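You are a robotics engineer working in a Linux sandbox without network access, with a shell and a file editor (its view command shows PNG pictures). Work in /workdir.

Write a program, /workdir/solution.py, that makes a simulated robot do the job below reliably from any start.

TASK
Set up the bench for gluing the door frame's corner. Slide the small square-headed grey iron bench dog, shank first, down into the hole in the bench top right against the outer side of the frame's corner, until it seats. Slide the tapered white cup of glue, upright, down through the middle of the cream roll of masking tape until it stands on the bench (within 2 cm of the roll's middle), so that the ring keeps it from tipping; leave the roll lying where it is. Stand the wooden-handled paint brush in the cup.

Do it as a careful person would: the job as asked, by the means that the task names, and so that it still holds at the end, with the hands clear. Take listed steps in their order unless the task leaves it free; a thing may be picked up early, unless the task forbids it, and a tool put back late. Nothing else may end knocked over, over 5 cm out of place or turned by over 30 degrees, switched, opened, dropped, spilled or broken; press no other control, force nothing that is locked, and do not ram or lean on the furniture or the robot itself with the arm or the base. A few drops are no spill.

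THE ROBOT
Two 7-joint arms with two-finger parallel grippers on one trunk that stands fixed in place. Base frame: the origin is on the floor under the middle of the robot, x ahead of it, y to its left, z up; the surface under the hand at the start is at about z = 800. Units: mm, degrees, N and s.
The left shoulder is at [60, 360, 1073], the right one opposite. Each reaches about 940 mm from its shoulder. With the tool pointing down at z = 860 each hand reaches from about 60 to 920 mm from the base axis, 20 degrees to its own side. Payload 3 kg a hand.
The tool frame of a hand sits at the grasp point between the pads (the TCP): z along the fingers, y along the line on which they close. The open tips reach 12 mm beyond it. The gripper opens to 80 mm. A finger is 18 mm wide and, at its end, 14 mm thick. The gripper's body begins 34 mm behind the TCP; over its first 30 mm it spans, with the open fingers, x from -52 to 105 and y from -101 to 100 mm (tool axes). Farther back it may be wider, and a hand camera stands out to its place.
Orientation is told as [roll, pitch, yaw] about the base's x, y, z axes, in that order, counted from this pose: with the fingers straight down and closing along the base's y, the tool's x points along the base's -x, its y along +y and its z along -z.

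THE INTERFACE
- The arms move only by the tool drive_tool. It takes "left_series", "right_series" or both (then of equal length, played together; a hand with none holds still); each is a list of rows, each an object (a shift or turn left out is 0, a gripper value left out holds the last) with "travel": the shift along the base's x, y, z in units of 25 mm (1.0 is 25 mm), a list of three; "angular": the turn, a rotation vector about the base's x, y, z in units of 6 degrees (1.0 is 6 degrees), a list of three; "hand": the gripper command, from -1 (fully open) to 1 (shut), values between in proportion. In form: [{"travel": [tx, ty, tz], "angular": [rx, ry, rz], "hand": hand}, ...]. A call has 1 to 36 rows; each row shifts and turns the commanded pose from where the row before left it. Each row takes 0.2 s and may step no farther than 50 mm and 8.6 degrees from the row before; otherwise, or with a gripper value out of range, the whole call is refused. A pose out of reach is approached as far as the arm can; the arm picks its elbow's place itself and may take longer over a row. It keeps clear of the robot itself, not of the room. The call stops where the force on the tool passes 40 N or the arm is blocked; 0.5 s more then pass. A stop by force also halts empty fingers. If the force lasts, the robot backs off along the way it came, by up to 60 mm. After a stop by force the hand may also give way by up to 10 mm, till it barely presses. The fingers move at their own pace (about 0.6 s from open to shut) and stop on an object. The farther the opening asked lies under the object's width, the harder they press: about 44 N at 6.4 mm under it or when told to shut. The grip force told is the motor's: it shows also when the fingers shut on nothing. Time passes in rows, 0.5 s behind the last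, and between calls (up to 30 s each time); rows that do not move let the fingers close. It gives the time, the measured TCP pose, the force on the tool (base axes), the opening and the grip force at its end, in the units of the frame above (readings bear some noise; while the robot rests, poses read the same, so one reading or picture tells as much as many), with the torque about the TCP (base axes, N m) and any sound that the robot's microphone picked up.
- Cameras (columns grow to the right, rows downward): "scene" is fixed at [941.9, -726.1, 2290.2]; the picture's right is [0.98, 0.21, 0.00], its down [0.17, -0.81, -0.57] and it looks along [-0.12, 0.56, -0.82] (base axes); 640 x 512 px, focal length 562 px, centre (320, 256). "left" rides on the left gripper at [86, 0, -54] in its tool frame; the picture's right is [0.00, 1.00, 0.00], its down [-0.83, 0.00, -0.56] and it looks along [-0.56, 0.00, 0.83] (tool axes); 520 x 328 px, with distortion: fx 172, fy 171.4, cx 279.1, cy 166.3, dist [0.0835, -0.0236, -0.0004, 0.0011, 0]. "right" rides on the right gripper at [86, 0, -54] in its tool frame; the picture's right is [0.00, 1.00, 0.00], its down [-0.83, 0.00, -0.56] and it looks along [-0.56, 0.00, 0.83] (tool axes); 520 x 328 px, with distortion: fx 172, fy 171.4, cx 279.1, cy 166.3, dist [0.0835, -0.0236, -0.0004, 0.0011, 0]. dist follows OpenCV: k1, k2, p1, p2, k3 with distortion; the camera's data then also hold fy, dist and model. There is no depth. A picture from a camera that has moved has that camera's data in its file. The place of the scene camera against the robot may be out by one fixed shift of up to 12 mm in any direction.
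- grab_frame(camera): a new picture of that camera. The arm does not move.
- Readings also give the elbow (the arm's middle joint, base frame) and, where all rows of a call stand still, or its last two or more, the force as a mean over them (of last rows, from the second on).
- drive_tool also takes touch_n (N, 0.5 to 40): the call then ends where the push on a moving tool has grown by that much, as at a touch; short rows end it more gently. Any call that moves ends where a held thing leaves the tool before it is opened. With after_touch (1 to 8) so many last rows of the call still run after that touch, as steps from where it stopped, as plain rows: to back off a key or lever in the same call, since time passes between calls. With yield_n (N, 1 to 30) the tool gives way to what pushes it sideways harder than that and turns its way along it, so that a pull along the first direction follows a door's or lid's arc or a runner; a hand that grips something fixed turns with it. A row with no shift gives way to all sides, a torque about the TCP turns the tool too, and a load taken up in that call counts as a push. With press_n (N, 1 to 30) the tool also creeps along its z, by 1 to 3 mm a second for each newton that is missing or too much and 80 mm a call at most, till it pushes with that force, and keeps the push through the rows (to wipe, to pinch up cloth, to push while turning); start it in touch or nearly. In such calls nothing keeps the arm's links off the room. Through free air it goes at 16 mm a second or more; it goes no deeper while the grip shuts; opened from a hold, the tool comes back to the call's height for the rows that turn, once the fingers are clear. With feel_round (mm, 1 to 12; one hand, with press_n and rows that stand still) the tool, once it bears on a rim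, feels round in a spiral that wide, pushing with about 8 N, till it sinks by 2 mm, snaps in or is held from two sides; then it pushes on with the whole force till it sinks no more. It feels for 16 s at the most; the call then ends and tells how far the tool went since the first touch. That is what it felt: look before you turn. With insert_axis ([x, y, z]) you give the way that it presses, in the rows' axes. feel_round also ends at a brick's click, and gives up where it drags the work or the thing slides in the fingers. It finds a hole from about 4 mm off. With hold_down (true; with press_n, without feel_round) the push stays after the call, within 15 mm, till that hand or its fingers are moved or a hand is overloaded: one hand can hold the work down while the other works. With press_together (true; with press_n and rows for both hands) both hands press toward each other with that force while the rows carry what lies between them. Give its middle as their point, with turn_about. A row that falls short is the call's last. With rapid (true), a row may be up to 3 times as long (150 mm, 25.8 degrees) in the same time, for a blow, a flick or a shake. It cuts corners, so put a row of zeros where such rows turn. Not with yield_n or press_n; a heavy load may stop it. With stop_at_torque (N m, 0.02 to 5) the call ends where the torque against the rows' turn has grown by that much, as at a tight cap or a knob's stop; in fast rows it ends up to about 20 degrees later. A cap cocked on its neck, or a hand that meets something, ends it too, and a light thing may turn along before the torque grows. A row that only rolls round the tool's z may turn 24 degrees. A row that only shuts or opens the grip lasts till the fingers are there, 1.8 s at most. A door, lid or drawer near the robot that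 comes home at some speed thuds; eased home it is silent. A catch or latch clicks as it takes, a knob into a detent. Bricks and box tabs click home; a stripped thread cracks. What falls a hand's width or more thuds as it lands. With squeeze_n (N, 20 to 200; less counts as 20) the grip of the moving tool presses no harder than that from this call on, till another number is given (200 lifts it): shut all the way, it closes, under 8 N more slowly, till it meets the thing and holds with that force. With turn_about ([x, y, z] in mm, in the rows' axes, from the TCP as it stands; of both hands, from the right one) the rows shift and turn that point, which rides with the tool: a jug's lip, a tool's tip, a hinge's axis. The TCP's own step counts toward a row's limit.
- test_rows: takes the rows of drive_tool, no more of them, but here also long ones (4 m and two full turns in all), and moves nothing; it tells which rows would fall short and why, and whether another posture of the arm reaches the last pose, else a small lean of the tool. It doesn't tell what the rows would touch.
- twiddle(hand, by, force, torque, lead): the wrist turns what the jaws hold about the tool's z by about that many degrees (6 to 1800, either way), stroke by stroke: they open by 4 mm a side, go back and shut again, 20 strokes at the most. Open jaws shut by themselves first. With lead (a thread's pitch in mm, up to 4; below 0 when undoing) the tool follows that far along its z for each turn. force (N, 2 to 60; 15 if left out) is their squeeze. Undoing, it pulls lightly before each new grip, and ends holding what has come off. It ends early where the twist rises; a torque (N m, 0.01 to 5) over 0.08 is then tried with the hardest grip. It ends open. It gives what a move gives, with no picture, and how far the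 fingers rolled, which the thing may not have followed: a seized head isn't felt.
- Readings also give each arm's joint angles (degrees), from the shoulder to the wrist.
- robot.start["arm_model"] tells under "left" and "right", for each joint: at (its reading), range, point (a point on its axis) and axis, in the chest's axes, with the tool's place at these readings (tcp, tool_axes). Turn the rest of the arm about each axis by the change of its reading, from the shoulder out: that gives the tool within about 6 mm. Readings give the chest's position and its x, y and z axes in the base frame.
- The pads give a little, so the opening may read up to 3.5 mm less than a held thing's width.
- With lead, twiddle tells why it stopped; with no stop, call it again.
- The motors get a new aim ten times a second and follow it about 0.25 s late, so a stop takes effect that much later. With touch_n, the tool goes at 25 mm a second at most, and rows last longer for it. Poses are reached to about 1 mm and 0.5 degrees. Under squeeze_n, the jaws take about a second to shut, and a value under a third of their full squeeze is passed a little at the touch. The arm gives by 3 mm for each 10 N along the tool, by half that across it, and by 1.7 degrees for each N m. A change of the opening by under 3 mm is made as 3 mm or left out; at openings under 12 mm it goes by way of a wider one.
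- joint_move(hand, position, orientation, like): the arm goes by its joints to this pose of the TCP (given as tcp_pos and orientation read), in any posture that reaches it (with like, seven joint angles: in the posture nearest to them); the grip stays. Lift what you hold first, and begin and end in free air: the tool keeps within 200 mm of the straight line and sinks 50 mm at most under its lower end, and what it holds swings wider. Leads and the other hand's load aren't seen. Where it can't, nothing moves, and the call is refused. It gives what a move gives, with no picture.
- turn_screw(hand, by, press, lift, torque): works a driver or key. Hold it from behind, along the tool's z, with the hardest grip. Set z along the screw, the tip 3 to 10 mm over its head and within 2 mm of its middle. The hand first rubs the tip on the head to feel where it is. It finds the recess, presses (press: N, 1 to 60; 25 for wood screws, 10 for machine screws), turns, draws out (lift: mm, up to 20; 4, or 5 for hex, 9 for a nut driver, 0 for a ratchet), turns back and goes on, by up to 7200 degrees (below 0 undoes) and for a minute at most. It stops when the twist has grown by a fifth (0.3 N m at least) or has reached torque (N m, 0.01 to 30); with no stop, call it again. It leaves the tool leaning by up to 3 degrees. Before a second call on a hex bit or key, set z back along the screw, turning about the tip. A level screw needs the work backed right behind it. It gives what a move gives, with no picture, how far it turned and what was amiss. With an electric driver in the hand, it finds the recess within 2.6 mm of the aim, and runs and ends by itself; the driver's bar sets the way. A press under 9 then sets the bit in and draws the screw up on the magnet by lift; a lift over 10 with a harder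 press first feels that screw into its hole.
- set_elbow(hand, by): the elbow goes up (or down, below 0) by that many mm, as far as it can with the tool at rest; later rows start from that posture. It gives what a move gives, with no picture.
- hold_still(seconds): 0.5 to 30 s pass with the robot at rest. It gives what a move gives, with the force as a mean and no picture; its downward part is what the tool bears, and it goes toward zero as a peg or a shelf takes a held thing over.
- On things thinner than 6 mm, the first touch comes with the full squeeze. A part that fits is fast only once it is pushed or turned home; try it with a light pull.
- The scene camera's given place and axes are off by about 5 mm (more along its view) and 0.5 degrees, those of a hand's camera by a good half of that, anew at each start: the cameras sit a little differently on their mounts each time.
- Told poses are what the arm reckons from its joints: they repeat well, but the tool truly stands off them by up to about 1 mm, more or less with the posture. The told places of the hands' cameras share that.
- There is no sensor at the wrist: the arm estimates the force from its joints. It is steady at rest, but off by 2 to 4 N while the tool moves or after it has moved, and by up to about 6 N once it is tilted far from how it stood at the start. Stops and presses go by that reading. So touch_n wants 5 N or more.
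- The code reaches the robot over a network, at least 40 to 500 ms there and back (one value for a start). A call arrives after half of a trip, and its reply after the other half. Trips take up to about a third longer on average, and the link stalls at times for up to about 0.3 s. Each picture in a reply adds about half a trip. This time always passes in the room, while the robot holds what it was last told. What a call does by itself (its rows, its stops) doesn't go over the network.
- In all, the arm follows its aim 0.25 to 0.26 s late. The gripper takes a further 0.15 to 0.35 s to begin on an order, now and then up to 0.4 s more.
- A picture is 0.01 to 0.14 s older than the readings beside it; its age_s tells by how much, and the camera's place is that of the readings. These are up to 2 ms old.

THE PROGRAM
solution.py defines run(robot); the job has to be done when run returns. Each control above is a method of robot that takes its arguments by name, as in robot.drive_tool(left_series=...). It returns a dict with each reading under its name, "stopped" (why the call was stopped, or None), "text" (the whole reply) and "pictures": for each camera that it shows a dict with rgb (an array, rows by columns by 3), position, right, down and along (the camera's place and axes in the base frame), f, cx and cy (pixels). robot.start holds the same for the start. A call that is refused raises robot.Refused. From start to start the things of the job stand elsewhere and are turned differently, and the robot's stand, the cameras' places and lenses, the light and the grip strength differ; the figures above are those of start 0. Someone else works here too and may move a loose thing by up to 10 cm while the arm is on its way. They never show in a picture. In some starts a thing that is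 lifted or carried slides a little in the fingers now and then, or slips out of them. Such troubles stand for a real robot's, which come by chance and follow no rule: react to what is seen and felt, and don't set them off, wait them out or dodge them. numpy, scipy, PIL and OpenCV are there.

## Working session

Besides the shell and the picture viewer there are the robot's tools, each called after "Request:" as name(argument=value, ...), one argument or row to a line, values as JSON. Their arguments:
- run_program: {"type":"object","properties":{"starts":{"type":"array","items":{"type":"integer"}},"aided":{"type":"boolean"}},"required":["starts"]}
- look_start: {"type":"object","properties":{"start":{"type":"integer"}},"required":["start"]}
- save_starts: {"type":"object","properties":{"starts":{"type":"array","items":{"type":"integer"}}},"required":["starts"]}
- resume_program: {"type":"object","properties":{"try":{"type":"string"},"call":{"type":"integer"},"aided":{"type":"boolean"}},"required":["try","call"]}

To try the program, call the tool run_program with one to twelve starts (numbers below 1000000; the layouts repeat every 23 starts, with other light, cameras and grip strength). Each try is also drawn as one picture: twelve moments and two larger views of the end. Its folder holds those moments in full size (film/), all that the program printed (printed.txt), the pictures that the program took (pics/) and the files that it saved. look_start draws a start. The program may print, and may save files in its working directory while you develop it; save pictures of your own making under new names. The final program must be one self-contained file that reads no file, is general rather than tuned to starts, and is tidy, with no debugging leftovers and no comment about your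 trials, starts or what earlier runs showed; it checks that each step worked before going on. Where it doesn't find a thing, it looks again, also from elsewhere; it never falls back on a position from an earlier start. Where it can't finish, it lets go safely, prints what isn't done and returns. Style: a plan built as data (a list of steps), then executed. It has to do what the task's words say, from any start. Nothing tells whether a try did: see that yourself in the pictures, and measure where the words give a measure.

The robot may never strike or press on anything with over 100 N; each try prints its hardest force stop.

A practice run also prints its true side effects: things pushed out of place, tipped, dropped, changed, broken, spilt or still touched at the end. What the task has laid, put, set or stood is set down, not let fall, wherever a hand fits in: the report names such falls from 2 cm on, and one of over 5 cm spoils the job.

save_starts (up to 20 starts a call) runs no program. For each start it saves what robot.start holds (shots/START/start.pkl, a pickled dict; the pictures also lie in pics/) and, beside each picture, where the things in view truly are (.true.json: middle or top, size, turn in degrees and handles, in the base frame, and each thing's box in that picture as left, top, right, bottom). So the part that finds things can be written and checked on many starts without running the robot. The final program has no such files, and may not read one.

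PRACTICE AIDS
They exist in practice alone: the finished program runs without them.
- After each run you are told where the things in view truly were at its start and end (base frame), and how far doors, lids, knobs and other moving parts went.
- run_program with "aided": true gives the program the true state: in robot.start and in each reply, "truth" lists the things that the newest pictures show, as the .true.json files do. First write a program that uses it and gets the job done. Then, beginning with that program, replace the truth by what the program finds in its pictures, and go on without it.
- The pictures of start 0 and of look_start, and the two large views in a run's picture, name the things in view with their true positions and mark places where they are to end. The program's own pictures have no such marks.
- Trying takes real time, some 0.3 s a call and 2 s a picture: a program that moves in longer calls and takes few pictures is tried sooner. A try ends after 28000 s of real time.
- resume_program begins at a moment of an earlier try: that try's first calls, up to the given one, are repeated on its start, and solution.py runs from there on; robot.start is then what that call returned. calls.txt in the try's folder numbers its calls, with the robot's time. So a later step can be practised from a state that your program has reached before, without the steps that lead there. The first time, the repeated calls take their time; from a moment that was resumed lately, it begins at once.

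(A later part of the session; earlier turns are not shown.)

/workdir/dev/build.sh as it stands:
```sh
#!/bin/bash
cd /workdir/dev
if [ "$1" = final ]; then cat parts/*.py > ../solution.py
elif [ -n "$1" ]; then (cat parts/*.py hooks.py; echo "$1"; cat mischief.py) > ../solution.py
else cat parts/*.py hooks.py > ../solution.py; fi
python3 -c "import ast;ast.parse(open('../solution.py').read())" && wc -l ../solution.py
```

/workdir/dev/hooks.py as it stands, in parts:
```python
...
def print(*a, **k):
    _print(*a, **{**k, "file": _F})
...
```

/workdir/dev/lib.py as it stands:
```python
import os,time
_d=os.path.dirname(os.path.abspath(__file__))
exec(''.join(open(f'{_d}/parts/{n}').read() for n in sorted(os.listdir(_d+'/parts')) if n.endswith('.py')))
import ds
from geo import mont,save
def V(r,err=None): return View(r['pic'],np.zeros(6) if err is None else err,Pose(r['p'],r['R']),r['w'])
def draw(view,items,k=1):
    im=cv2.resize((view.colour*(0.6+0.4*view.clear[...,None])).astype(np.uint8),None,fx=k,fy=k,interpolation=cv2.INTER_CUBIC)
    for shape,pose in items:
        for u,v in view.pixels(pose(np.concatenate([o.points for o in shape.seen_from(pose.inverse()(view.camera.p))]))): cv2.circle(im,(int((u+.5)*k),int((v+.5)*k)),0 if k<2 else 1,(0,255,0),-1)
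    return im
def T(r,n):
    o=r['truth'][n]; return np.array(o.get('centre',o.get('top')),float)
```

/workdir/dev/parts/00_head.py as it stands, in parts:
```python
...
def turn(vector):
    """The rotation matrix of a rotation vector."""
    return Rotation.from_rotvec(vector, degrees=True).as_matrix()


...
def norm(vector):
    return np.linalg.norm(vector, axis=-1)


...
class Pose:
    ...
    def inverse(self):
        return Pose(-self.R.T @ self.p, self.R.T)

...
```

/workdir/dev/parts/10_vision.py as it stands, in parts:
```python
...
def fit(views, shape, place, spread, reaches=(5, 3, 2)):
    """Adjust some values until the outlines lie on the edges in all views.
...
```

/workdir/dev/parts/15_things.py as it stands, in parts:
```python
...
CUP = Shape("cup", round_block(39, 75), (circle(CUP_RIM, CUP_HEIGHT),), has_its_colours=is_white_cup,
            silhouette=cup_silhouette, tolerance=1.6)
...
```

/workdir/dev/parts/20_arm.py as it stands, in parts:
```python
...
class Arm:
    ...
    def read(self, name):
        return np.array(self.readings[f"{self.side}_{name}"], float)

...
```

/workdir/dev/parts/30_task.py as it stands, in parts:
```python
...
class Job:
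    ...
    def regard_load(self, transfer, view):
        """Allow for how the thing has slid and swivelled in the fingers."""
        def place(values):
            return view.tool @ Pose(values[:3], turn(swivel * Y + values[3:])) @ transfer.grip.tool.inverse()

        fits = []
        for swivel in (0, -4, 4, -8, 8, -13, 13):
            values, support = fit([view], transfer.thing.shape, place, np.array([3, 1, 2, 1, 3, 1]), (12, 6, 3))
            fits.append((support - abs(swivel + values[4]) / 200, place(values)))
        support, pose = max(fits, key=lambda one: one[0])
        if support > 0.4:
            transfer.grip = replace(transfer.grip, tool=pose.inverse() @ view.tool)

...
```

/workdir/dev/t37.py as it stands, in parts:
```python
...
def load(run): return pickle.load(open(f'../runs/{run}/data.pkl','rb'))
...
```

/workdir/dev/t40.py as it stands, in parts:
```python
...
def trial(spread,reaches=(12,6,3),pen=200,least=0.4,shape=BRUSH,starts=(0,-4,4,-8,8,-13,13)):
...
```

```bash
cd /workdir/dev; cat > t41.py <<'EOF'
from t40 import *
import glob,re
for sp in ([2,1,1,1,3,1],[1.5,1,1,1,3,1],[2,1,0.7,1,3,1],[1.5,1,0.7,1,5,1],[1.5,1,0.7,1,3,1]):
    print(sp,*trial(sp))
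K=[]
for d in sorted(glob.glob('../runs/02[3-9]_*')+glob.glob('../runs/03[0-8]_*')+glob.glob('../runs/04[2-9]_*')):
    try: L=open(d+'/log.txt').read().split('\n')
    except: continue
    D=None
    for l in L:
        m=re.search(r'tilt (\d+) #(\d+)',l)
        if 'regarded' in l and m and int(m[1])<40:
            D=D or pickle.load(open(d+'/data.pkl','rb')); r=D[int(m[2])]
            p=[q for q in D[:int(m[2])] if 'pick_up' in q['tag']][-1]
            if 'things' not in r: continue
            _,bp,bR=p['things']['cup']; K.append((V(r,r['err']),Pose(bp,bR).inverse()@Pose(p['p'],p['R']),r['truth']['glue cup']))
print(len(K),[k[2]['tilt'] for k in K])
np.set_printoptions(precision=1)
for sp in ([3,1,2,1,3,1],[2,1,1,1,3,1],[1.5,1,0.7,1,3,1]):
    E=[]
    for view,tool,t in K:
        def place(values): return view.tool @ Pose(values[:3], turn(swivel * Y + values[3:])) @ tool.inverse()
        fits=[]
        for swivel in (0,-4,4,-8,8,-13,13):
            values, support = fit([view], CUP, place, np.array(sp), (12,6,3)); fits.append((support - abs(swivel + values[4]) / 200, place(values)))
        s,pose=max(fits,key=lambda f:f[0])
        if s<0.4: pose=view.tool@tool.inverse()
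        e=pose([0,0,37.5])-t['centre']; E.append((norm(e[:2]),abs(e[2]),abs(np.degrees(np.arccos(min(pose.R[2,2],1)))-t['tilt'])))
    E=np.array(E); print(sp,'mean',E.mean(0),'max',E.max(0))
EOF
python3 t41.py
```

```text
[2, 1, 1, 1, 3, 1] mean -1.5 rms 3.0 max 11  [ -3.  -2. -11.  -1.  -5.  -1.  -2.   0.  -2.   2.  -0.  -4.  -1.   0.  -4.  -3.  -2.  -0.  -2.  -1.  -1.  -2.   1.  -2.  -3.  -6.  -1.   4.   1.  -3.  -1.  -3.  -2.  -1.   1.  -2.  -2.  -2.   2.  -3.   1.   4.  -4.   0.  -0.]
[1.5, 1, 1, 1, 3, 1] mean -1.4 rms 2.9 max 12  [ -4.  -1. -12.  -1.  -5.  -1.  -1.   0.  -2.   2.  -0.   3.  -1.   0.  -4.  -3.  -2.  -0.  -2.  -2.  -1.  -2.   0.  -1.  -3.  -5.  -1.   5.   1.  -3.  -1.  -3.  -2.  -1.  -1.  -2.  -2.  -2.   2.  -3.  -0.   1.  -4.   0.  -0.]
[2, 1, 0.7, 1, 3, 1] mean -1.6 rms 3.2 max 11  [ -3.  -2. -11.   0.  -6.  -0.  -1.   0.  -2.   1.  -1.  -2.  -0.   1.  -4.  -1.  -3.  -3.  -3.  -1.   0. -10.   1.  -2.  -3.  -5.  -1.   4.   1.  -3.  -0.  -3.  -1.  -1.  -0.  -1.  -2.  -1.   1.  -3.   1.   5.  -4.   1.  -0.]
[1.5, 1, 0.7, 1, 5, 1] mean -1.8 rms 3.7 max 12  [ -3.  -2. -11.   0.  -7.  -0.  -2.   0.  -3.   1.  -1.  -2.  -1.   1.  -3.  -2.  -3.  -3.  -3.  -1.  -0.  -9.   1.  -2.  -3.  -5.  -2.   4.   1.  -3.   0.  -3.  -1.  -1.   1.  -1.  -2. -12.   1.  -4.   1.   5.  -4.   1.   0.]
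[1.5, 1, 0.7, 1, 3, 1] mean -1.6 rms 3.2 max 11  [ -3.  -2. -11.   0.  -6.  -0.  -2.   0.  -2.   1.  -1.  -2.  -0.   1.  -4.  -1.  -2.  -3.  -3.  -1.   0. -10.   1.  -2.  -3.  -5.  -2.   4.   1.  -3.   0.  -3.  -1.  -1.   0.  -1.  -2.  -1.   1.  -3.   0.   5.  -4.   1.  -0.]
50 [1, 1, 1, 1, 1, 1, 2, 1, 1, 1, 1, 1, 1, 0, 1, 5, 1, 1, 1, 5, 0, 1, 1, 1, 1, 1, 1, 1, 1, 1, 2, 1, 1, 1, 1, 1, 1, 1, 1, 1, 1, 1, 1, 4, 1, 1, 1, 1, 1, 1]
[3, 1, 2, 1, 3, 1] mean [0.8 0.4 0.4] max [2.  1.4 0.9]
[2, 1, 1, 1, 3, 1] mean [0.9 0.5 0.4] max [2.2 4.  1. ]
[1.5, 1, 0.7, 1, 3, 1] mean [0.9 0.5 0.4] max [2.8 5.4 0.9]
```

```bash
cd /workdir/dev; sed -i 's/place, np.array(\[3, 1, 2, 1, 3, 1\]), (12, 6, 3))/place, np.array([2, 1, 1, 1, 3, 1]), (12, 6, 3))/' parts/30_task.py; ./build.sh final; diff ../solution.py final_050.py; cp ../solution.py final_051.py
```

```text
1508 ../solution.py
1207c1207
<             values, support = fit([view], transfer.thing.shape, place, np.array([2, 1, 1, 1, 3, 1]), (12, 6, 3))
---
>             values, support = fit([view], transfer.thing.shape, place, np.array([3, 1, 2, 1, 3, 1]), (12, 6, 3))
```

Request:
run_program(
  starts=[133,134,135,136,137,139,140,141,142,143,161,144],
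)

```text
start 133: the program ran to its end; ended at 375 s after 252 calls; force stops 0; side effects: none; picture: runs/051_start133/film.png
truly, at the start (base frame, mm): iron bench dog middle [473.0, -425.0, 837.0], turned -173.0 degrees; dog hole top [598.0, -80.0, 760.0], turned -90.0 degrees; glue cup middle [479.0, 77.0, 838.0], turned 21.0 degrees; bench end top [1080.0, 550.0, 800.0], turned -90.0 degrees; paint brush middle [679.0, 309.0, 808.0], turned 66.0 degrees; masking tape middle [881.0, 262.0, 812.0], turned -90.0 degrees; tape measure middle [537.0, -440.0, 833.0], turned -90.0 degrees
truly, at the end (base frame, mm): iron bench dog middle [598.0, -79.0, 797.0], turned -180.0 degrees; dog hole top [598.0, -80.0, 760.0], turned -90.0 degrees; glue cup middle [884.0, 264.0, 838.0], turned 22.0 degrees; bench end top [1080.0, 550.0, 800.0], turned -90.0 degrees; paint brush middle [867.0, 291.0, 908.0], turned -59.0 degrees; packing block middle [450.0, 700.0, 820.0], turned -90.0 degrees; packing block middle [300.0, 700.0, 820.0], turned -90.0 degrees; tape measure middle [537.0, -440.0, 833.0], turned -90.0 degrees
seat the bench dog in the hole: the right hand was stopped in row 4 (right hand): the held thing left the tool; the commanded pose is now the measured one
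stand the brush in the cup: the left hand was stopped in row 12 (left hand): the held thing left the tool; the commanded pose is now the measured one
stand the brush in the cup: the brush has moved
Done: the dog is seated, the cup stands in the roll and the brush in the cup.

start 134: the program ran to its end; ended at 295 s after 181 calls; force stops 0; side effects: none; picture: runs/051_start134/film.png
truly, at the start (base frame, mm): iron bench dog middle [550.0, -182.0, 837.0], turned 177.0 degrees; dog hole top [598.0, -80.0, 760.0], turned -90.0 degrees; glue cup middle [445.0, -107.0, 838.0], turned 21.0 degrees; bench end top [1080.0, 550.0, 800.0], turned -90.0 degrees; paint brush middle [583.0, 465.0, 808.0], turned 79.0 degrees; tape measure middle [537.0, -440.0, 833.0], turned -90.0 degrees; masking tape middle [670.0, 224.0, 812.0], turned -90.0 degrees
truly, at the end (base frame, mm): iron bench dog middle [597.0, -80.0, 797.0], turned -180.0 degrees; dog hole top [598.0, -80.0, 760.0], turned -90.0 degrees; glue cup middle [671.0, 224.0, 838.0], turned 26.0 degrees; bench end top [1080.0, 550.0, 800.0], turned -90.0 degrees; paint brush middle [678.0, 255.0, 908.0], turned -102.0 degrees; packing block middle [450.0, 700.0, 820.0], turned -90.0 degrees; packing block middle [300.0, 700.0, 820.0], turned -90.0 degrees; tape measure middle [537.0, -440.0, 833.0], turned -90.0 degrees
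Done: the dog is seated, the cup stands in the roll and the brush in the cup.

start 135: the program ran to its end; ended at 287 s after 191 calls; force stops 0; side effects: none; picture: runs/051_start135/film.png
truly, at the start (base frame, mm): iron bench dog middle [491.0, -450.0, 837.0], turned -98.0 degrees; dog hole top [598.0, -80.0, 760.0], turned -90.0 degrees; glue cup middle [369.0, 165.0, 838.0], turned 86.0 degrees; bench end top [1080.0, 550.0, 800.0], turned -90.0 degrees; paint brush middle [522.0, 442.0, 808.0], turned -29.0 degrees; masking tape middle [745.0, 277.0, 812.0], turned -90.0 degrees; tape measure middle [537.0, -440.0, 833.0], turned -90.0 degrees; brush water pot middle [890.0, 520.0, 847.0], turned -90.0 degrees
truly, at the end (base frame, mm): iron bench dog middle [598.0, -80.0, 797.0], turned -90.0 degrees; dog hole top [598.0, -80.0, 760.0], turned -90.0 degrees; glue cup middle [747.0, 277.0, 838.0], turned 84.0 degrees; bench end top [1080.0, 550.0, 800.0], turned -90.0 degrees; paint brush middle [731.0, 249.0, 908.0], turned 61.0 degrees; packing block middle [450.0, 700.0, 820.0], turned -90.0 degrees; packing block middle [300.0, 700.0, 820.0], turned -90.0 degrees; tape measure middle [537.0, -440.0, 833.0], turned -90.0 degrees
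Done: the dog is seated, the cup stands in the roll and the brush in the cup.

start 136: the program ran to its end; ended at 361 s after 188 calls; force stops 0; side effects: none; picture: runs/051_start136/film.png
truly, at the start (base frame, mm): iron bench dog middle [463.0, -179.0, 837.0], turned -3.0 degrees; dog hole top [598.0, -80.0, 760.0], turned -90.0 degrees; glue cup middle [413.0, 278.0, 838.0], turned 66.0 degrees; bench end top [1080.0, 550.0, 800.0], turned -90.0 degrees; paint brush middle [509.0, 450.0, 808.0], turned -120.0 degrees; packing block middle [450.0, 700.0, 820.0], turned -90.0 degrees; packing block middle [300.0, 700.0, 820.0], turned -90.0 degrees
truly, at the end (base frame, mm): iron bench dog middle [598.0, -80.0, 797.0], turned 1.0 degrees; dog hole top [598.0, -80.0, 760.0], turned -90.0 degrees; glue cup middle [803.0, 205.0, 838.0], turned 98.0 degrees; bench end top [1080.0, 550.0, 800.0], turned -90.0 degrees; paint brush middle [802.0, 238.0, 908.0], turned -89.0 degrees; packing block middle [450.0, 700.0, 820.0], turned -90.0 degrees; packing block middle [300.0, 700.0, 820.0], turned -90.0 degrees; tape measure middle [537.0, -440.0, 833.0], turned -90.0 degrees
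Done: the dog is seated, the cup stands in the roll and the brush in the cup.

start 137: the program ran to its end; ended at 409 s after 286 calls; force stops 0; side effects: none; picture: runs/051_start137/film.png
truly, at the start (base frame, mm): iron bench dog middle [567.0, -391.0, 837.0], turned 83.0 degrees; dog hole top [598.0, -180.0, 760.0], turned -90.0 degrees; glue cup middle [723.0, 125.0, 838.0], turned 121.0 degrees; bench end top [1080.0, 450.0, 800.0], turned -90.0 degrees; paint brush middle [281.0, 110.0, 808.0], turned -55.0 degrees; masking tape middle [677.0, 393.0, 812.0], turned -90.0 degrees; tape measure middle [537.0, -540.0, 833.0], turned -90.0 degrees
truly, at the end (base frame, mm): iron bench dog middle [599.0, -181.0, 797.0], turned 89.0 degrees; dog hole top [598.0, -180.0, 760.0], turned -90.0 degrees; glue cup middle [678.0, 393.0, 838.0], turned 120.0 degrees; bench end top [1080.0, 450.0, 800.0], turned -90.0 degrees; paint brush middle [683.0, 361.0, 908.0], turned 99.0 degrees; packing block middle [450.0, 600.0, 820.0], turned -90.0 degrees; packing block middle [300.0, 600.0, 820.0], turned -90.0 degrees; tape measure middle [537.0, -540.0, 833.0], turned -90.0 degrees
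stand the brush in the cup: the hand met something on its way down to the brush
Done: the dog is seated, the cup stands in the roll and the brush in the cup.

start 139: the program ran to its end; ended at 296 s after 185 calls; force stops 0; side effects: none; picture: runs/051_start139/film.png
truly, at the start (base frame, mm): iron bench dog middle [536.0, -276.0, 837.0], turned -17.0 degrees; dog hole top [598.0, -180.0, 760.0], turned -90.0 degrees; glue cup middle [589.0, 156.0, 838.0], turned 80.0 degrees; bench end top [1080.0, 450.0, 800.0], turned -90.0 degrees; paint brush middle [373.0, -4.0, 808.0], turned 135.0 degrees; tape measure middle [537.0, -540.0, 833.0], turned -90.0 degrees
truly, at the end (base frame, mm): iron bench dog middle [599.0, -181.0, 797.0], turned 0.0 degrees; dog hole top [598.0, -180.0, 760.0], turned -90.0 degrees; glue cup middle [882.0, 209.0, 838.0], turned 80.0 degrees; bench end top [1080.0, 450.0, 800.0], turned -90.0 degrees; paint brush middle [860.0, 232.0, 908.0], turned -46.0 degrees; packing block middle [450.0, 600.0, 820.0], turned -90.0 degrees; packing block middle [300.0, 600.0, 820.0], turned -90.0 degrees; tape measure middle [537.0, -540.0, 833.0], turned -90.0 degrees
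Done: the dog is seated, the cup stands in the roll and the brush in the cup.

start 140: the program ran to its end; ended at 285 s after 181 calls; force stops 0; side effects: none; picture: runs/051_start140/film.png
truly, at the start (base frame, mm): iron bench dog middle [502.0, -207.0, 837.0], turned -65.0 degrees; dog hole top [598.0, -80.0, 760.0], turned -90.0 degrees; glue cup middle [496.0, 149.0, 838.0], turned -40.0 degrees; bench end top [1080.0, 550.0, 800.0], turned -90.0 degrees; paint brush middle [544.0, 465.0, 808.0], turned 34.0 degrees; masking tape middle [690.0, 305.0, 812.0], turned -90.0 degrees; tape measure middle [537.0, -440.0, 833.0], turned -90.0 degrees
truly, at the end (base frame, mm): iron bench dog middle [598.0, -80.0, 797.0], turned -90.0 degrees; dog hole top [598.0, -80.0, 760.0], turned -90.0 degrees; glue cup middle [691.0, 305.0, 838.0], turned -40.0 degrees; bench end top [1080.0, 550.0, 800.0], turned -90.0 degrees; paint brush middle [690.0, 337.0, 908.0], turned -87.0 degrees; packing block middle [450.0, 700.0, 820.0], turned -90.0 degrees; packing block middle [300.0, 700.0, 820.0], turned -90.0 degrees; tape measure middle [537.0, -440.0, 833.0], turned -90.0 degrees
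Done: the dog is seated, the cup stands in the roll and the brush in the cup.

start 141: the program ran to its end; ended at 438 s after 283 calls; force stops 0; side effects: none; picture: runs/051_start141/film.png
truly, at the start (base frame, mm): iron bench dog middle [462.0, -401.0, 837.0], turned 8.0 degrees; dog hole top [598.0, -80.0, 760.0], turned -90.0 degrees; glue cup middle [403.0, 257.0, 838.0], turned -177.0 degrees; bench end top [1080.0, 550.0, 800.0], turned -90.0 degrees; paint brush middle [272.0, 397.0, 808.0], turned 107.0 degrees
truly, at the end (base frame, mm): iron bench dog middle [598.0, -81.0, 797.0], turned 0.0 degrees; dog hole top [598.0, -80.0, 760.0], turned -90.0 degrees; glue cup middle [775.0, 390.0, 838.0], turned -177.0 degrees; bench end top [1080.0, 550.0, 800.0], turned -90.0 degrees; paint brush middle [767.0, 420.0, 908.0], turned -74.0 degrees; packing block middle [450.0, 700.0, 820.0], turned -90.0 degrees; packing block middle [300.0, 700.0, 820.0], turned -90.0 degrees; tape measure middle [537.0, -440.0, 833.0], turned -90.0 degrees
Done: the dog is seated, the cup stands in the roll and the brush in the cup.

start 142: the program ran to its end; ended at 312 s after 207 calls; force stops 0; side effects: none; picture: runs/051_start142/film.png
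truly, at the start (base frame, mm): iron bench dog middle [581.0, -384.0, 837.0], turned 48.0 degrees; dog hole top [598.0, -130.0, 760.0], turned -90.0 degrees; glue cup middle [503.0, -155.0, 838.0], turned -85.0 degrees; bench end top [1080.0, 500.0, 800.0], turned -90.0 degrees; paint brush middle [311.0, 230.0, 808.0], turned -151.0 degrees; masking tape middle [661.0, 336.0, 812.0], turned -90.0 degrees; tape measure middle [537.0, -490.0, 833.0], turned -90.0 degrees
truly, at the end (base frame, mm): iron bench dog middle [598.0, -130.0, 797.0], turned 1.0 degrees; dog hole top [598.0, -130.0, 760.0], turned -90.0 degrees; glue cup middle [661.0, 338.0, 838.0], turned -84.0 degrees; bench end top [1080.0, 500.0, 800.0], turned -90.0 degrees; paint brush middle [633.0, 322.0, 908.0], turned 30.0 degrees; packing block middle [450.0, 650.0, 820.0], turned -90.0 degrees; packing block middle [300.0, 650.0, 820.0], turned -90.0 degrees; tape measure middle [537.0, -490.0, 833.0], turned -90.0 degrees
seat the bench dog in the hole: the right hand was stopped in row 5 (right hand): the held thing left the tool; the commanded pose is now the measured one
Done: the dog is seated, the cup stands in the roll and the brush in the cup.

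start 143: the program ran to its end; ended at 305 s after 185 calls; force stops 0; side effects: none; picture: runs/051_start143/film.png
truly, at the start (base frame, mm): iron bench dog middle [462.0, -296.0, 837.0], turned -126.0 degrees; dog hole top [598.0, -130.0, 760.0], turned -90.0 degrees; glue cup middle [450.0, -89.0, 838.0], turned -15.0 degrees; bench end top [1080.0, 500.0, 800.0], turned -90.0 degrees; paint brush middle [462.0, 348.0, 808.0], turned 137.0 degrees; tape measure middle [537.0, -490.0, 833.0], turned -90.0 degrees; masking tape middle [662.0, 223.0, 812.0], turned -90.0 degrees
truly, at the end (base frame, mm): iron bench dog middle [598.0, -129.0, 797.0], turned -90.0 degrees; dog hole top [598.0, -130.0, 760.0], turned -90.0 degrees; glue cup middle [662.0, 222.0, 838.0], turned -14.0 degrees; bench end top [1080.0, 500.0, 800.0], turned -90.0 degrees; paint brush middle [652.0, 253.0, 908.0], turned -71.0 degrees; packing block middle [450.0, 650.0, 820.0], turned -90.0 degrees; packing block middle [300.0, 650.0, 820.0], turned -90.0 degrees; tape measure middle [537.0, -490.0, 833.0], turned -90.0 degrees
Done: the dog is seated, the cup stands in the roll and the brush in the cup.

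start 161: the program ran to its end; ended at 336 s after 213 calls; force stops 0; side effects: none; picture: runs/051_start161/film.png
truly, at the start (base frame, mm): iron bench dog middle [454.0, -259.0, 837.0], turned 21.0 degrees; dog hole top [598.0, -80.0, 760.0], turned -90.0 degrees; glue cup middle [455.0, -90.0, 838.0], turned 171.0 degrees; bench end top [1080.0, 550.0, 800.0], turned -90.0 degrees; paint brush middle [452.0, 206.0, 808.0], turned 173.0 degrees; tape measure middle [537.0, -440.0, 833.0], turned -90.0 degrees; masking tape middle [777.0, 303.0, 812.0], turned -90.0 degrees
truly, at the end (base frame, mm): iron bench dog middle [598.0, -80.0, 797.0], turned 1.0 degrees; dog hole top [598.0, -80.0, 760.0], turned -90.0 degrees; glue cup middle [779.0, 303.0, 838.0], turned 171.0 degrees; bench end top [1080.0, 550.0, 800.0], turned -90.0 degrees; paint brush middle [757.0, 326.0, 908.0], turned -46.0 degrees; packing block middle [450.0, 700.0, 820.0], turned -90.0 degrees; packing block middle [300.0, 700.0, 820.0], turned -90.0 degrees; tape measure middle [537.0, -440.0, 833.0], turned -90.0 degrees
stand the brush in the cup: the left hand was stopped in row 13 (left hand): the held thing left the tool; the commanded pose is now the measured one
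Done: the dog is seated, the cup stands in the roll and the brush in the cup.

start 144: the program ran to its end; ended at 346 s after 220 calls; force stops 0; side effects: none; picture: runs/051_start144/film.png
truly, at the start (base frame, mm): iron bench dog middle [616.0, -268.0, 837.0], turned -56.0 degrees; dog hole top [648.0, -30.0, 760.0], turned -90.0 degrees; glue cup middle [332.0, 148.0, 838.0], turned 161.0 degrees; bench end top [1130.0, 600.0, 800.0], turned -90.0 degrees; paint brush middle [544.0, 430.0, 808.0], turned 109.0 degrees; tape measure middle [587.0, -390.0, 833.0], turned -90.0 degrees
truly, at the end (base frame, mm): iron bench dog middle [649.0, -31.0, 797.0], turned -90.0 degrees; glue cup middle [959.0, 262.0, 838.0], turned -82.0 degrees; bench end top [1130.0, 600.0, 800.0], turned -90.0 degrees; paint brush middle [935.0, 283.0, 908.0], turned -42.0 degrees; packing block middle [350.0, 750.0, 820.0], turned -90.0 degrees; packing block middle [500.0, 750.0, 820.0], turned -90.0 degrees; tape measure middle [587.0, -390.0, 833.0], turned -90.0 degrees
stand the brush in the cup: the left hand was stopped in row 5 (left hand): the held thing left the tool; the commanded pose is now the measured one
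Done: the dog is seated, the cup stands in the roll and the brush in the cup.
```

Request:
run_program(
  starts=[145,146,147,148,149,150,151,152,153,154,155,156],
)

```text
start 145: the program ran to its end; ended at 339 s after 179 calls; force stops 0; side effects: none; picture: runs/052_start145/film.png
truly, at the start (base frame, mm): iron bench dog middle [595.0, -357.0, 837.0], turned 180.0 degrees; dog hole top [648.0, -230.0, 760.0], turned -90.0 degrees; glue cup middle [724.0, -19.0, 838.0], turned -21.0 degrees; bench end top [1130.0, 400.0, 800.0], turned -90.0 degrees; paint brush middle [584.0, 92.0, 808.0], turned 118.0 degrees; masking tape middle [756.0, 193.0, 812.0], turned -90.0 degrees
truly, at the end (base frame, mm): iron bench dog middle [649.0, -231.0, 797.0], turned -179.0 degrees; dog hole top [648.0, -230.0, 760.0], turned -90.0 degrees; glue cup middle [758.0, 194.0, 838.0], turned -21.0 degrees; bench end top [1130.0, 400.0, 800.0], turned -90.0 degrees; paint brush middle [744.0, 222.0, 908.0], turned -62.0 degrees; packing block middle [350.0, 550.0, 820.0], turned -90.0 degrees; packing block middle [500.0, 550.0, 820.0], turned -90.0 degrees; tape measure middle [587.0, -590.0, 833.0], turned -90.0 degrees
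Done: the dog is seated, the cup stands in the roll and the brush in the cup.

start 146: the program ran to its end; ended at 303 s after 185 calls; force stops 0; side effects: none; picture: runs/052_start146/film.png
truly, at the start (base frame, mm): iron bench dog middle [523.0, -331.0, 837.0], turned -92.0 degrees; dog hole top [598.0, -130.0, 760.0], turned -90.0 degrees; glue cup middle [503.0, -119.0, 838.0], turned 127.0 degrees; bench end top [1080.0, 500.0, 800.0], turned -90.0 degrees; paint brush middle [478.0, 99.0, 808.0], turned 131.0 degrees; tape measure middle [537.0, -490.0, 833.0], turned -90.0 degrees
truly, at the end (base frame, mm): iron bench dog middle [598.0, -129.0, 797.0], turned -91.0 degrees; dog hole top [598.0, -130.0, 760.0], turned -90.0 degrees; glue cup middle [832.0, 324.0, 838.0], turned 128.0 degrees; bench end top [1080.0, 500.0, 800.0], turned -90.0 degrees; paint brush middle [811.0, 348.0, 908.0], turned -50.0 degrees; packing block middle [450.0, 650.0, 820.0], turned -90.0 degrees; packing block middle [300.0, 650.0, 820.0], turned -90.0 degrees; tape measure middle [537.0, -490.0, 833.0], turned -90.0 degrees
Done: the dog is seated, the cup stands in the roll and the brush in the cup.

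start 147: the program ran to its end; ended at 442 s after 298 calls; force stops 0; side effects: none; picture: runs/052_start147/film.png
truly, at the start (base frame, mm): iron bench dog middle [546.0, -104.0, 837.0], turned -49.0 degrees; dog hole top [648.0, -30.0, 760.0], turned -90.0 degrees; glue cup middle [717.0, 348.0, 838.0], turned 46.0 degrees; bench end top [1130.0, 600.0, 800.0], turned -90.0 degrees; paint brush middle [583.0, 146.0, 808.0], turned -77.0 degrees; tape measure middle [587.0, -390.0, 833.0], turned -90.0 degrees
truly, at the end (base frame, mm): iron bench dog middle [649.0, -31.0, 797.0], turned -90.0 degrees; glue cup middle [847.0, 455.0, 838.0], turned 41.0 degrees; bench end top [1130.0, 600.0, 800.0], turned -90.0 degrees; paint brush middle [837.0, 424.0, 908.0], turned 72.0 degrees; packing block middle [350.0, 750.0, 820.0], turned -90.0 degrees; packing block middle [500.0, 750.0, 820.0], turned -90.0 degrees; tape measure middle [587.0, -390.0, 833.0], turned -90.0 degrees
stand the brush in the cup: the brush is nowhere to be seen
Done: the dog is seated, the cup stands in the roll and the brush in the cup.

start 148: the program ran to its end; ended at 284 s after 181 calls; force stops 0; side effects: none; picture: runs/052_start148/film.png
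truly, at the start (base frame, mm): iron bench dog middle [580.0, 14.0, 837.0], turned 87.0 degrees; dog hole top [598.0, 120.0, 760.0], turned -90.0 degrees; glue cup middle [480.0, 347.0, 838.0], turned 102.0 degrees; bench end top [1080.0, 750.0, 800.0], turned -90.0 degrees; paint brush middle [513.0, 513.0, 808.0], turned 145.0 degrees
truly, at the end (base frame, mm): iron bench dog middle [597.0, 121.0, 797.0], turned 91.0 degrees; dog hole top [598.0, 120.0, 760.0], turned -90.0 degrees; glue cup middle [879.0, 498.0, 838.0], turned 74.0 degrees; bench end top [1080.0, 750.0, 800.0], turned -90.0 degrees; paint brush middle [852.0, 515.0, 908.0], turned -33.0 degrees; packing block middle [450.0, 900.0, 820.0], turned -90.0 degrees; packing block middle [300.0, 900.0, 820.0], turned -90.0 degrees
Done: the dog is seated, the cup stands in the roll and the brush in the cup.

start 149: the program ran to its end; ended at 327 s after 183 calls; force stops 0; side effects: none; picture: runs/052_start149/film.png
truly, at the start (base frame, mm): iron bench dog middle [568.0, -264.0, 837.0], turned -64.0 degrees; dog hole top [598.0, -80.0, 760.0], turned -90.0 degrees; glue cup middle [337.0, 77.0, 838.0], turned -159.0 degrees; bench end top [1080.0, 550.0, 800.0], turned -90.0 degrees; paint brush middle [513.0, 287.0, 808.0], turned 146.0 degrees; tape measure middle [537.0, -440.0, 833.0], turned -90.0 degrees
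truly, at the end (base frame, mm): iron bench dog middle [599.0, -79.0, 797.0], turned -91.0 degrees; dog hole top [598.0, -80.0, 760.0], turned -90.0 degrees; glue cup middle [799.0, 219.0, 838.0], turned -160.0 degrees; bench end top [1080.0, 550.0, 800.0], turned -90.0 degrees; paint brush middle [772.0, 237.0, 908.0], turned -32.0 degrees; packing block middle [450.0, 700.0, 820.0], turned -90.0 degrees; packing block middle [300.0, 700.0, 820.0], turned -90.0 degrees; tape measure middle [537.0, -440.0, 833.0], turned -90.0 degrees
Done: the dog is seated, the cup stands in the roll and the brush in the cup.

start 150: the program ran to its end; ended at 799 s after 453 calls; force stops 0; side effects: none; picture: runs/052_start150/film.png
truly, at the start (base frame, mm): iron bench dog middle [504.0, -441.0, 837.0], turned 140.0 degrees; dog hole top [598.0, -180.0, 760.0], turned -90.0 degrees; glue cup middle [416.0, -33.0, 838.0], turned -162.0 degrees; bench end top [1080.0, 450.0, 800.0], turned -90.0 degrees; paint brush middle [418.0, 150.0, 808.0], turned 64.0 degrees; masking tape middle [759.0, 388.0, 812.0], turned -90.0 degrees; brush water pot middle [890.0, 420.0, 847.0], turned -90.0 degrees
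truly, at the end (base frame, mm): iron bench dog middle [598.0, -180.0, 797.0], turned 90.0 degrees; dog hole top [598.0, -180.0, 760.0], turned -90.0 degrees; glue cup middle [760.0, 388.0, 838.0], turned -159.0 degrees; bench end top [1080.0, 450.0, 800.0], turned -90.0 degrees; paint brush middle [758.0, 420.0, 908.0], turned -87.0 degrees; packing block middle [450.0, 600.0, 820.0], turned -90.0 degrees; packing block middle [300.0, 600.0, 820.0], turned -90.0 degrees; tape measure middle [537.0, -540.0, 833.0], turned -90.0 degrees
seat the bench dog in the hole: the right hand was stopped in row 8 (right hand): the held thing left the tool; the commanded pose is now the measured one
seat the bench dog in the hole: the right hand was stopped in row 14 (right hand): the held thing left the tool; the commanded pose is now the measured one
seat the bench dog in the hole: the right hand was stopped in row 11 (right hand): the held thing left the tool; the commanded pose is now the measured one
seat the bench dog in the hole: the bench dog has moved
seat the bench dog in the hole: the right hand was stopped in row 13 (right hand): the held thing left the tool; the commanded pose is now the measured one
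seat the bench dog in the hole: the right hand was stopped in row 4 (right hand): the held thing left the tool; the commanded pose is now the measured one
seat the bench dog in the hole: the right hand was stopped in row 20 (right hand): the held thing left the tool; the commanded pose is now the measured one
seat the bench dog in the hole: the right hand was stopped in row 4 (right hand): the held thing left the tool; the commanded pose is now the measured one
seat the bench dog in the hole: the right hand was stopped in row 15 (right hand): the held thing left the tool; the commanded pose is now the measured one
Done: the dog is seated, the cup stands in the roll and the brush in the cup.

start 151: the program ran to its end; ended at 455 s after 265 calls; force stops 1, the hardest at 40 N; side effects: none; picture: runs/052_start151/film.png
truly, at the start (base frame, mm): iron bench dog middle [556.0, -254.0, 837.0], turned -153.0 degrees; dog hole top [598.0, -80.0, 760.0], turned -90.0 degrees; glue cup middle [345.0, 158.0, 838.0], turned -92.0 degrees; bench end top [1080.0, 550.0, 800.0], turned -90.0 degrees; paint brush middle [343.0, 407.0, 808.0], turned 124.0 degrees; masking tape middle [641.0, 475.0, 812.0], turned -90.0 degrees; tape measure middle [537.0, -440.0, 833.0], turned -90.0 degrees; packing block middle [450.0, 700.0, 820.0], turned -90.0 degrees; brush water pot middle [890.0, 520.0, 847.0], turned -90.0 degrees
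truly, at the end (base frame, mm): iron bench dog middle [598.0, -80.0, 797.0], turned -180.0 degrees; dog hole top [598.0, -80.0, 760.0], turned -90.0 degrees; glue cup middle [641.0, 475.0, 838.0], turned -98.0 degrees; bench end top [1080.0, 550.0, 800.0], turned -90.0 degrees; paint brush middle [628.0, 504.0, 908.0], turned -66.0 degrees; packing block middle [450.0, 700.0, 820.0], turned -90.0 degrees; packing block middle [300.0, 700.0, 820.0], turned -90.0 degrees; tape measure middle [537.0, -440.0, 833.0], turned -90.0 degrees
stand the brush in the cup: the left hand was stopped in row 8 (left hand): the held thing left the tool; the commanded pose is now the measured one
stand the brush in the cup: the hand met something on its way down to the brush
stand the brush in the cup: the left hand was stopped in row 5 (left hand): the held thing left the tool; the commanded pose is now the measured one
Done: the dog is seated, the cup stands in the roll and the brush in the cup.

start 152: the program ran to its end; ended at 351 s after 183 calls; force stops 0; side effects: none; picture: runs/052_start152/film.png
truly, at the start (base frame, mm): iron bench dog middle [533.0, -229.0, 837.0], turned -54.0 degrees; dog hole top [648.0, -30.0, 760.0], turned -90.0 degrees; glue cup middle [505.0, 170.0, 838.0], turned 73.0 degrees; bench end top [1130.0, 600.0, 800.0], turned -90.0 degrees; paint brush middle [483.0, 417.0, 808.0], turned 29.0 degrees; tape measure middle [587.0, -390.0, 833.0], turned -90.0 degrees
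truly, at the end (base frame, mm): iron bench dog middle [647.0, -31.0, 797.0], turned -90.0 degrees; glue cup middle [858.0, 388.0, 838.0], turned 77.0 degrees; bench end top [1130.0, 600.0, 800.0], turned -90.0 degrees; paint brush middle [843.0, 417.0, 908.0], turned -62.0 degrees; packing block middle [350.0, 750.0, 820.0], turned -90.0 degrees; packing block middle [500.0, 750.0, 820.0], turned -90.0 degrees; tape measure middle [587.0, -390.0, 833.0], turned -90.0 degrees
Done: the dog is seated, the cup stands in the roll and the brush in the cup.

start 153: the program ran to its end; ended at 285 s after 182 calls; force stops 0; side effects: none; picture: runs/052_start153/film.png
truly, at the start (base frame, mm): iron bench dog middle [535.0, -256.0, 837.0], turned 30.0 degrees; dog hole top [648.0, -130.0, 760.0], turned -90.0 degrees; glue cup middle [387.0, 96.0, 838.0], turned 97.0 degrees; bench end top [1130.0, 500.0, 800.0], turned -90.0 degrees; paint brush middle [606.0, 337.0, 808.0], turned -82.0 degrees; packing block middle [500.0, 650.0, 820.0], turned -90.0 degrees; packing block middle [350.0, 650.0, 820.0], turned -90.0 degrees
truly, at the end (base frame, mm): iron bench dog middle [648.0, -131.0, 797.0], turned 0.0 degrees; dog hole top [648.0, -130.0, 760.0], turned -90.0 degrees; glue cup middle [810.0, 423.0, 838.0], turned 96.0 degrees; bench end top [1130.0, 500.0, 800.0], turned -90.0 degrees; paint brush middle [800.0, 393.0, 908.0], turned 71.0 degrees; packing block middle [350.0, 650.0, 820.0], turned -90.0 degrees; packing block middle [500.0, 650.0, 820.0], turned -90.0 degrees; tape measure middle [587.0, -490.0, 833.0], turned -90.0 degrees
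Done: the dog is seated, the cup stands in the roll and the brush in the cup.

start 154: the program ran to its end; ended at 297 s after 183 calls; force stops 0; side effects: none; picture: runs/052_start154/film.png
truly, at the start (base frame, mm): iron bench dog middle [469.0, -231.0, 837.0], turned -45.0 degrees; dog hole top [598.0, -80.0, 760.0], turned -90.0 degrees; glue cup middle [550.0, 154.0, 838.0], turned -68.0 degrees; bench end top [1080.0, 550.0, 800.0], turned -90.0 degrees; paint brush middle [480.0, 447.0, 808.0], turned 116.0 degrees; masking tape middle [693.0, 303.0, 812.0], turned -90.0 degrees
truly, at the end (base frame, mm): iron bench dog middle [598.0, -80.0, 797.0], turned -90.0 degrees; dog hole top [598.0, -80.0, 760.0], turned -90.0 degrees; glue cup middle [695.0, 302.0, 838.0], turned -68.0 degrees; bench end top [1080.0, 550.0, 800.0], turned -90.0 degrees; paint brush middle [681.0, 331.0, 908.0], turned -65.0 degrees; packing block middle [450.0, 700.0, 820.0], turned -90.0 degrees; packing block middle [300.0, 700.0, 820.0], turned -90.0 degrees; tape measure middle [537.0, -440.0, 833.0], turned -90.0 degrees
Done: the dog is seated, the cup stands in the roll and the brush in the cup.

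start 155: the program ran to its end; ended at 327 s after 183 calls; force stops 0; side effects: none; picture: runs/052_start155/film.png
truly, at the start (base frame, mm): iron bench dog middle [526.0, -299.0, 837.0], turned 176.0 degrees; dog hole top [648.0, -130.0, 760.0], turned -90.0 degrees; glue cup middle [573.0, 83.0, 838.0], turned 128.0 degrees; bench end top [1130.0, 500.0, 800.0], turned -90.0 degrees; paint brush middle [611.0, 279.0, 808.0], turned 85.0 degrees; masking tape middle [728.0, 313.0, 812.0], turned -90.0 degrees
truly, at the end (base frame, mm): iron bench dog middle [649.0, -130.0, 797.0], turned -180.0 degrees; dog hole top [648.0, -130.0, 760.0], turned -90.0 degrees; glue cup middle [729.0, 313.0, 838.0], turned 128.0 degrees; bench end top [1130.0, 500.0, 800.0], turned -90.0 degrees; paint brush middle [732.0, 345.0, 908.0], turned -95.0 degrees; packing block middle [350.0, 650.0, 820.0], turned -90.0 degrees; packing block middle [500.0, 650.0, 820.0], turned -90.0 degrees; tape measure middle [587.0, -490.0, 833.0], turned -90.0 degrees
Done: the dog is seated, the cup stands in the roll and the brush in the cup.

start 156: the program ran to its end; ended at 437 s after 277 calls; force stops 0; side effects: none; picture: runs/052_start156/film.png
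truly, at the start (base frame, mm): iron bench dog middle [473.0, -425.0, 837.0], turned -173.0 degrees; dog hole top [598.0, -80.0, 760.0], turned -90.0 degrees; glue cup middle [479.0, 77.0, 838.0], turned 21.0 degrees; bench end top [1080.0, 550.0, 800.0], turned -90.0 degrees; paint brush middle [679.0, 309.0, 808.0], turned 66.0 degrees; tape measure middle [537.0, -440.0, 833.0], turned -90.0 degrees
truly, at the end (base frame, mm): iron bench dog middle [598.0, -80.0, 797.0], turned -180.0 degrees; dog hole top [598.0, -80.0, 760.0], turned -90.0 degrees; glue cup middle [882.0, 259.0, 838.0], turned 20.0 degrees; bench end top [1080.0, 550.0, 800.0], turned -90.0 degrees; paint brush middle [873.0, 290.0, 908.0], turned -73.0 degrees; packing block middle [450.0, 700.0, 820.0], turned -90.0 degrees; packing block middle [300.0, 700.0, 820.0], turned -90.0 degrees; tape measure middle [537.0, -440.0, 833.0], turned -90.0 degrees
stand the brush in the cup: the left hand was stopped in row 9 (left hand): the held thing left the tool; the commanded pose is now the measured one
stand the brush in the cup: the brush went down beside the cup
stand the brush in the cup: the left hand was stopped in row 4 (left hand): the held thing left the tool; the commanded pose is now the measured one
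Done: the dog is seated, the cup stands in the roll and the brush in the cup.
```

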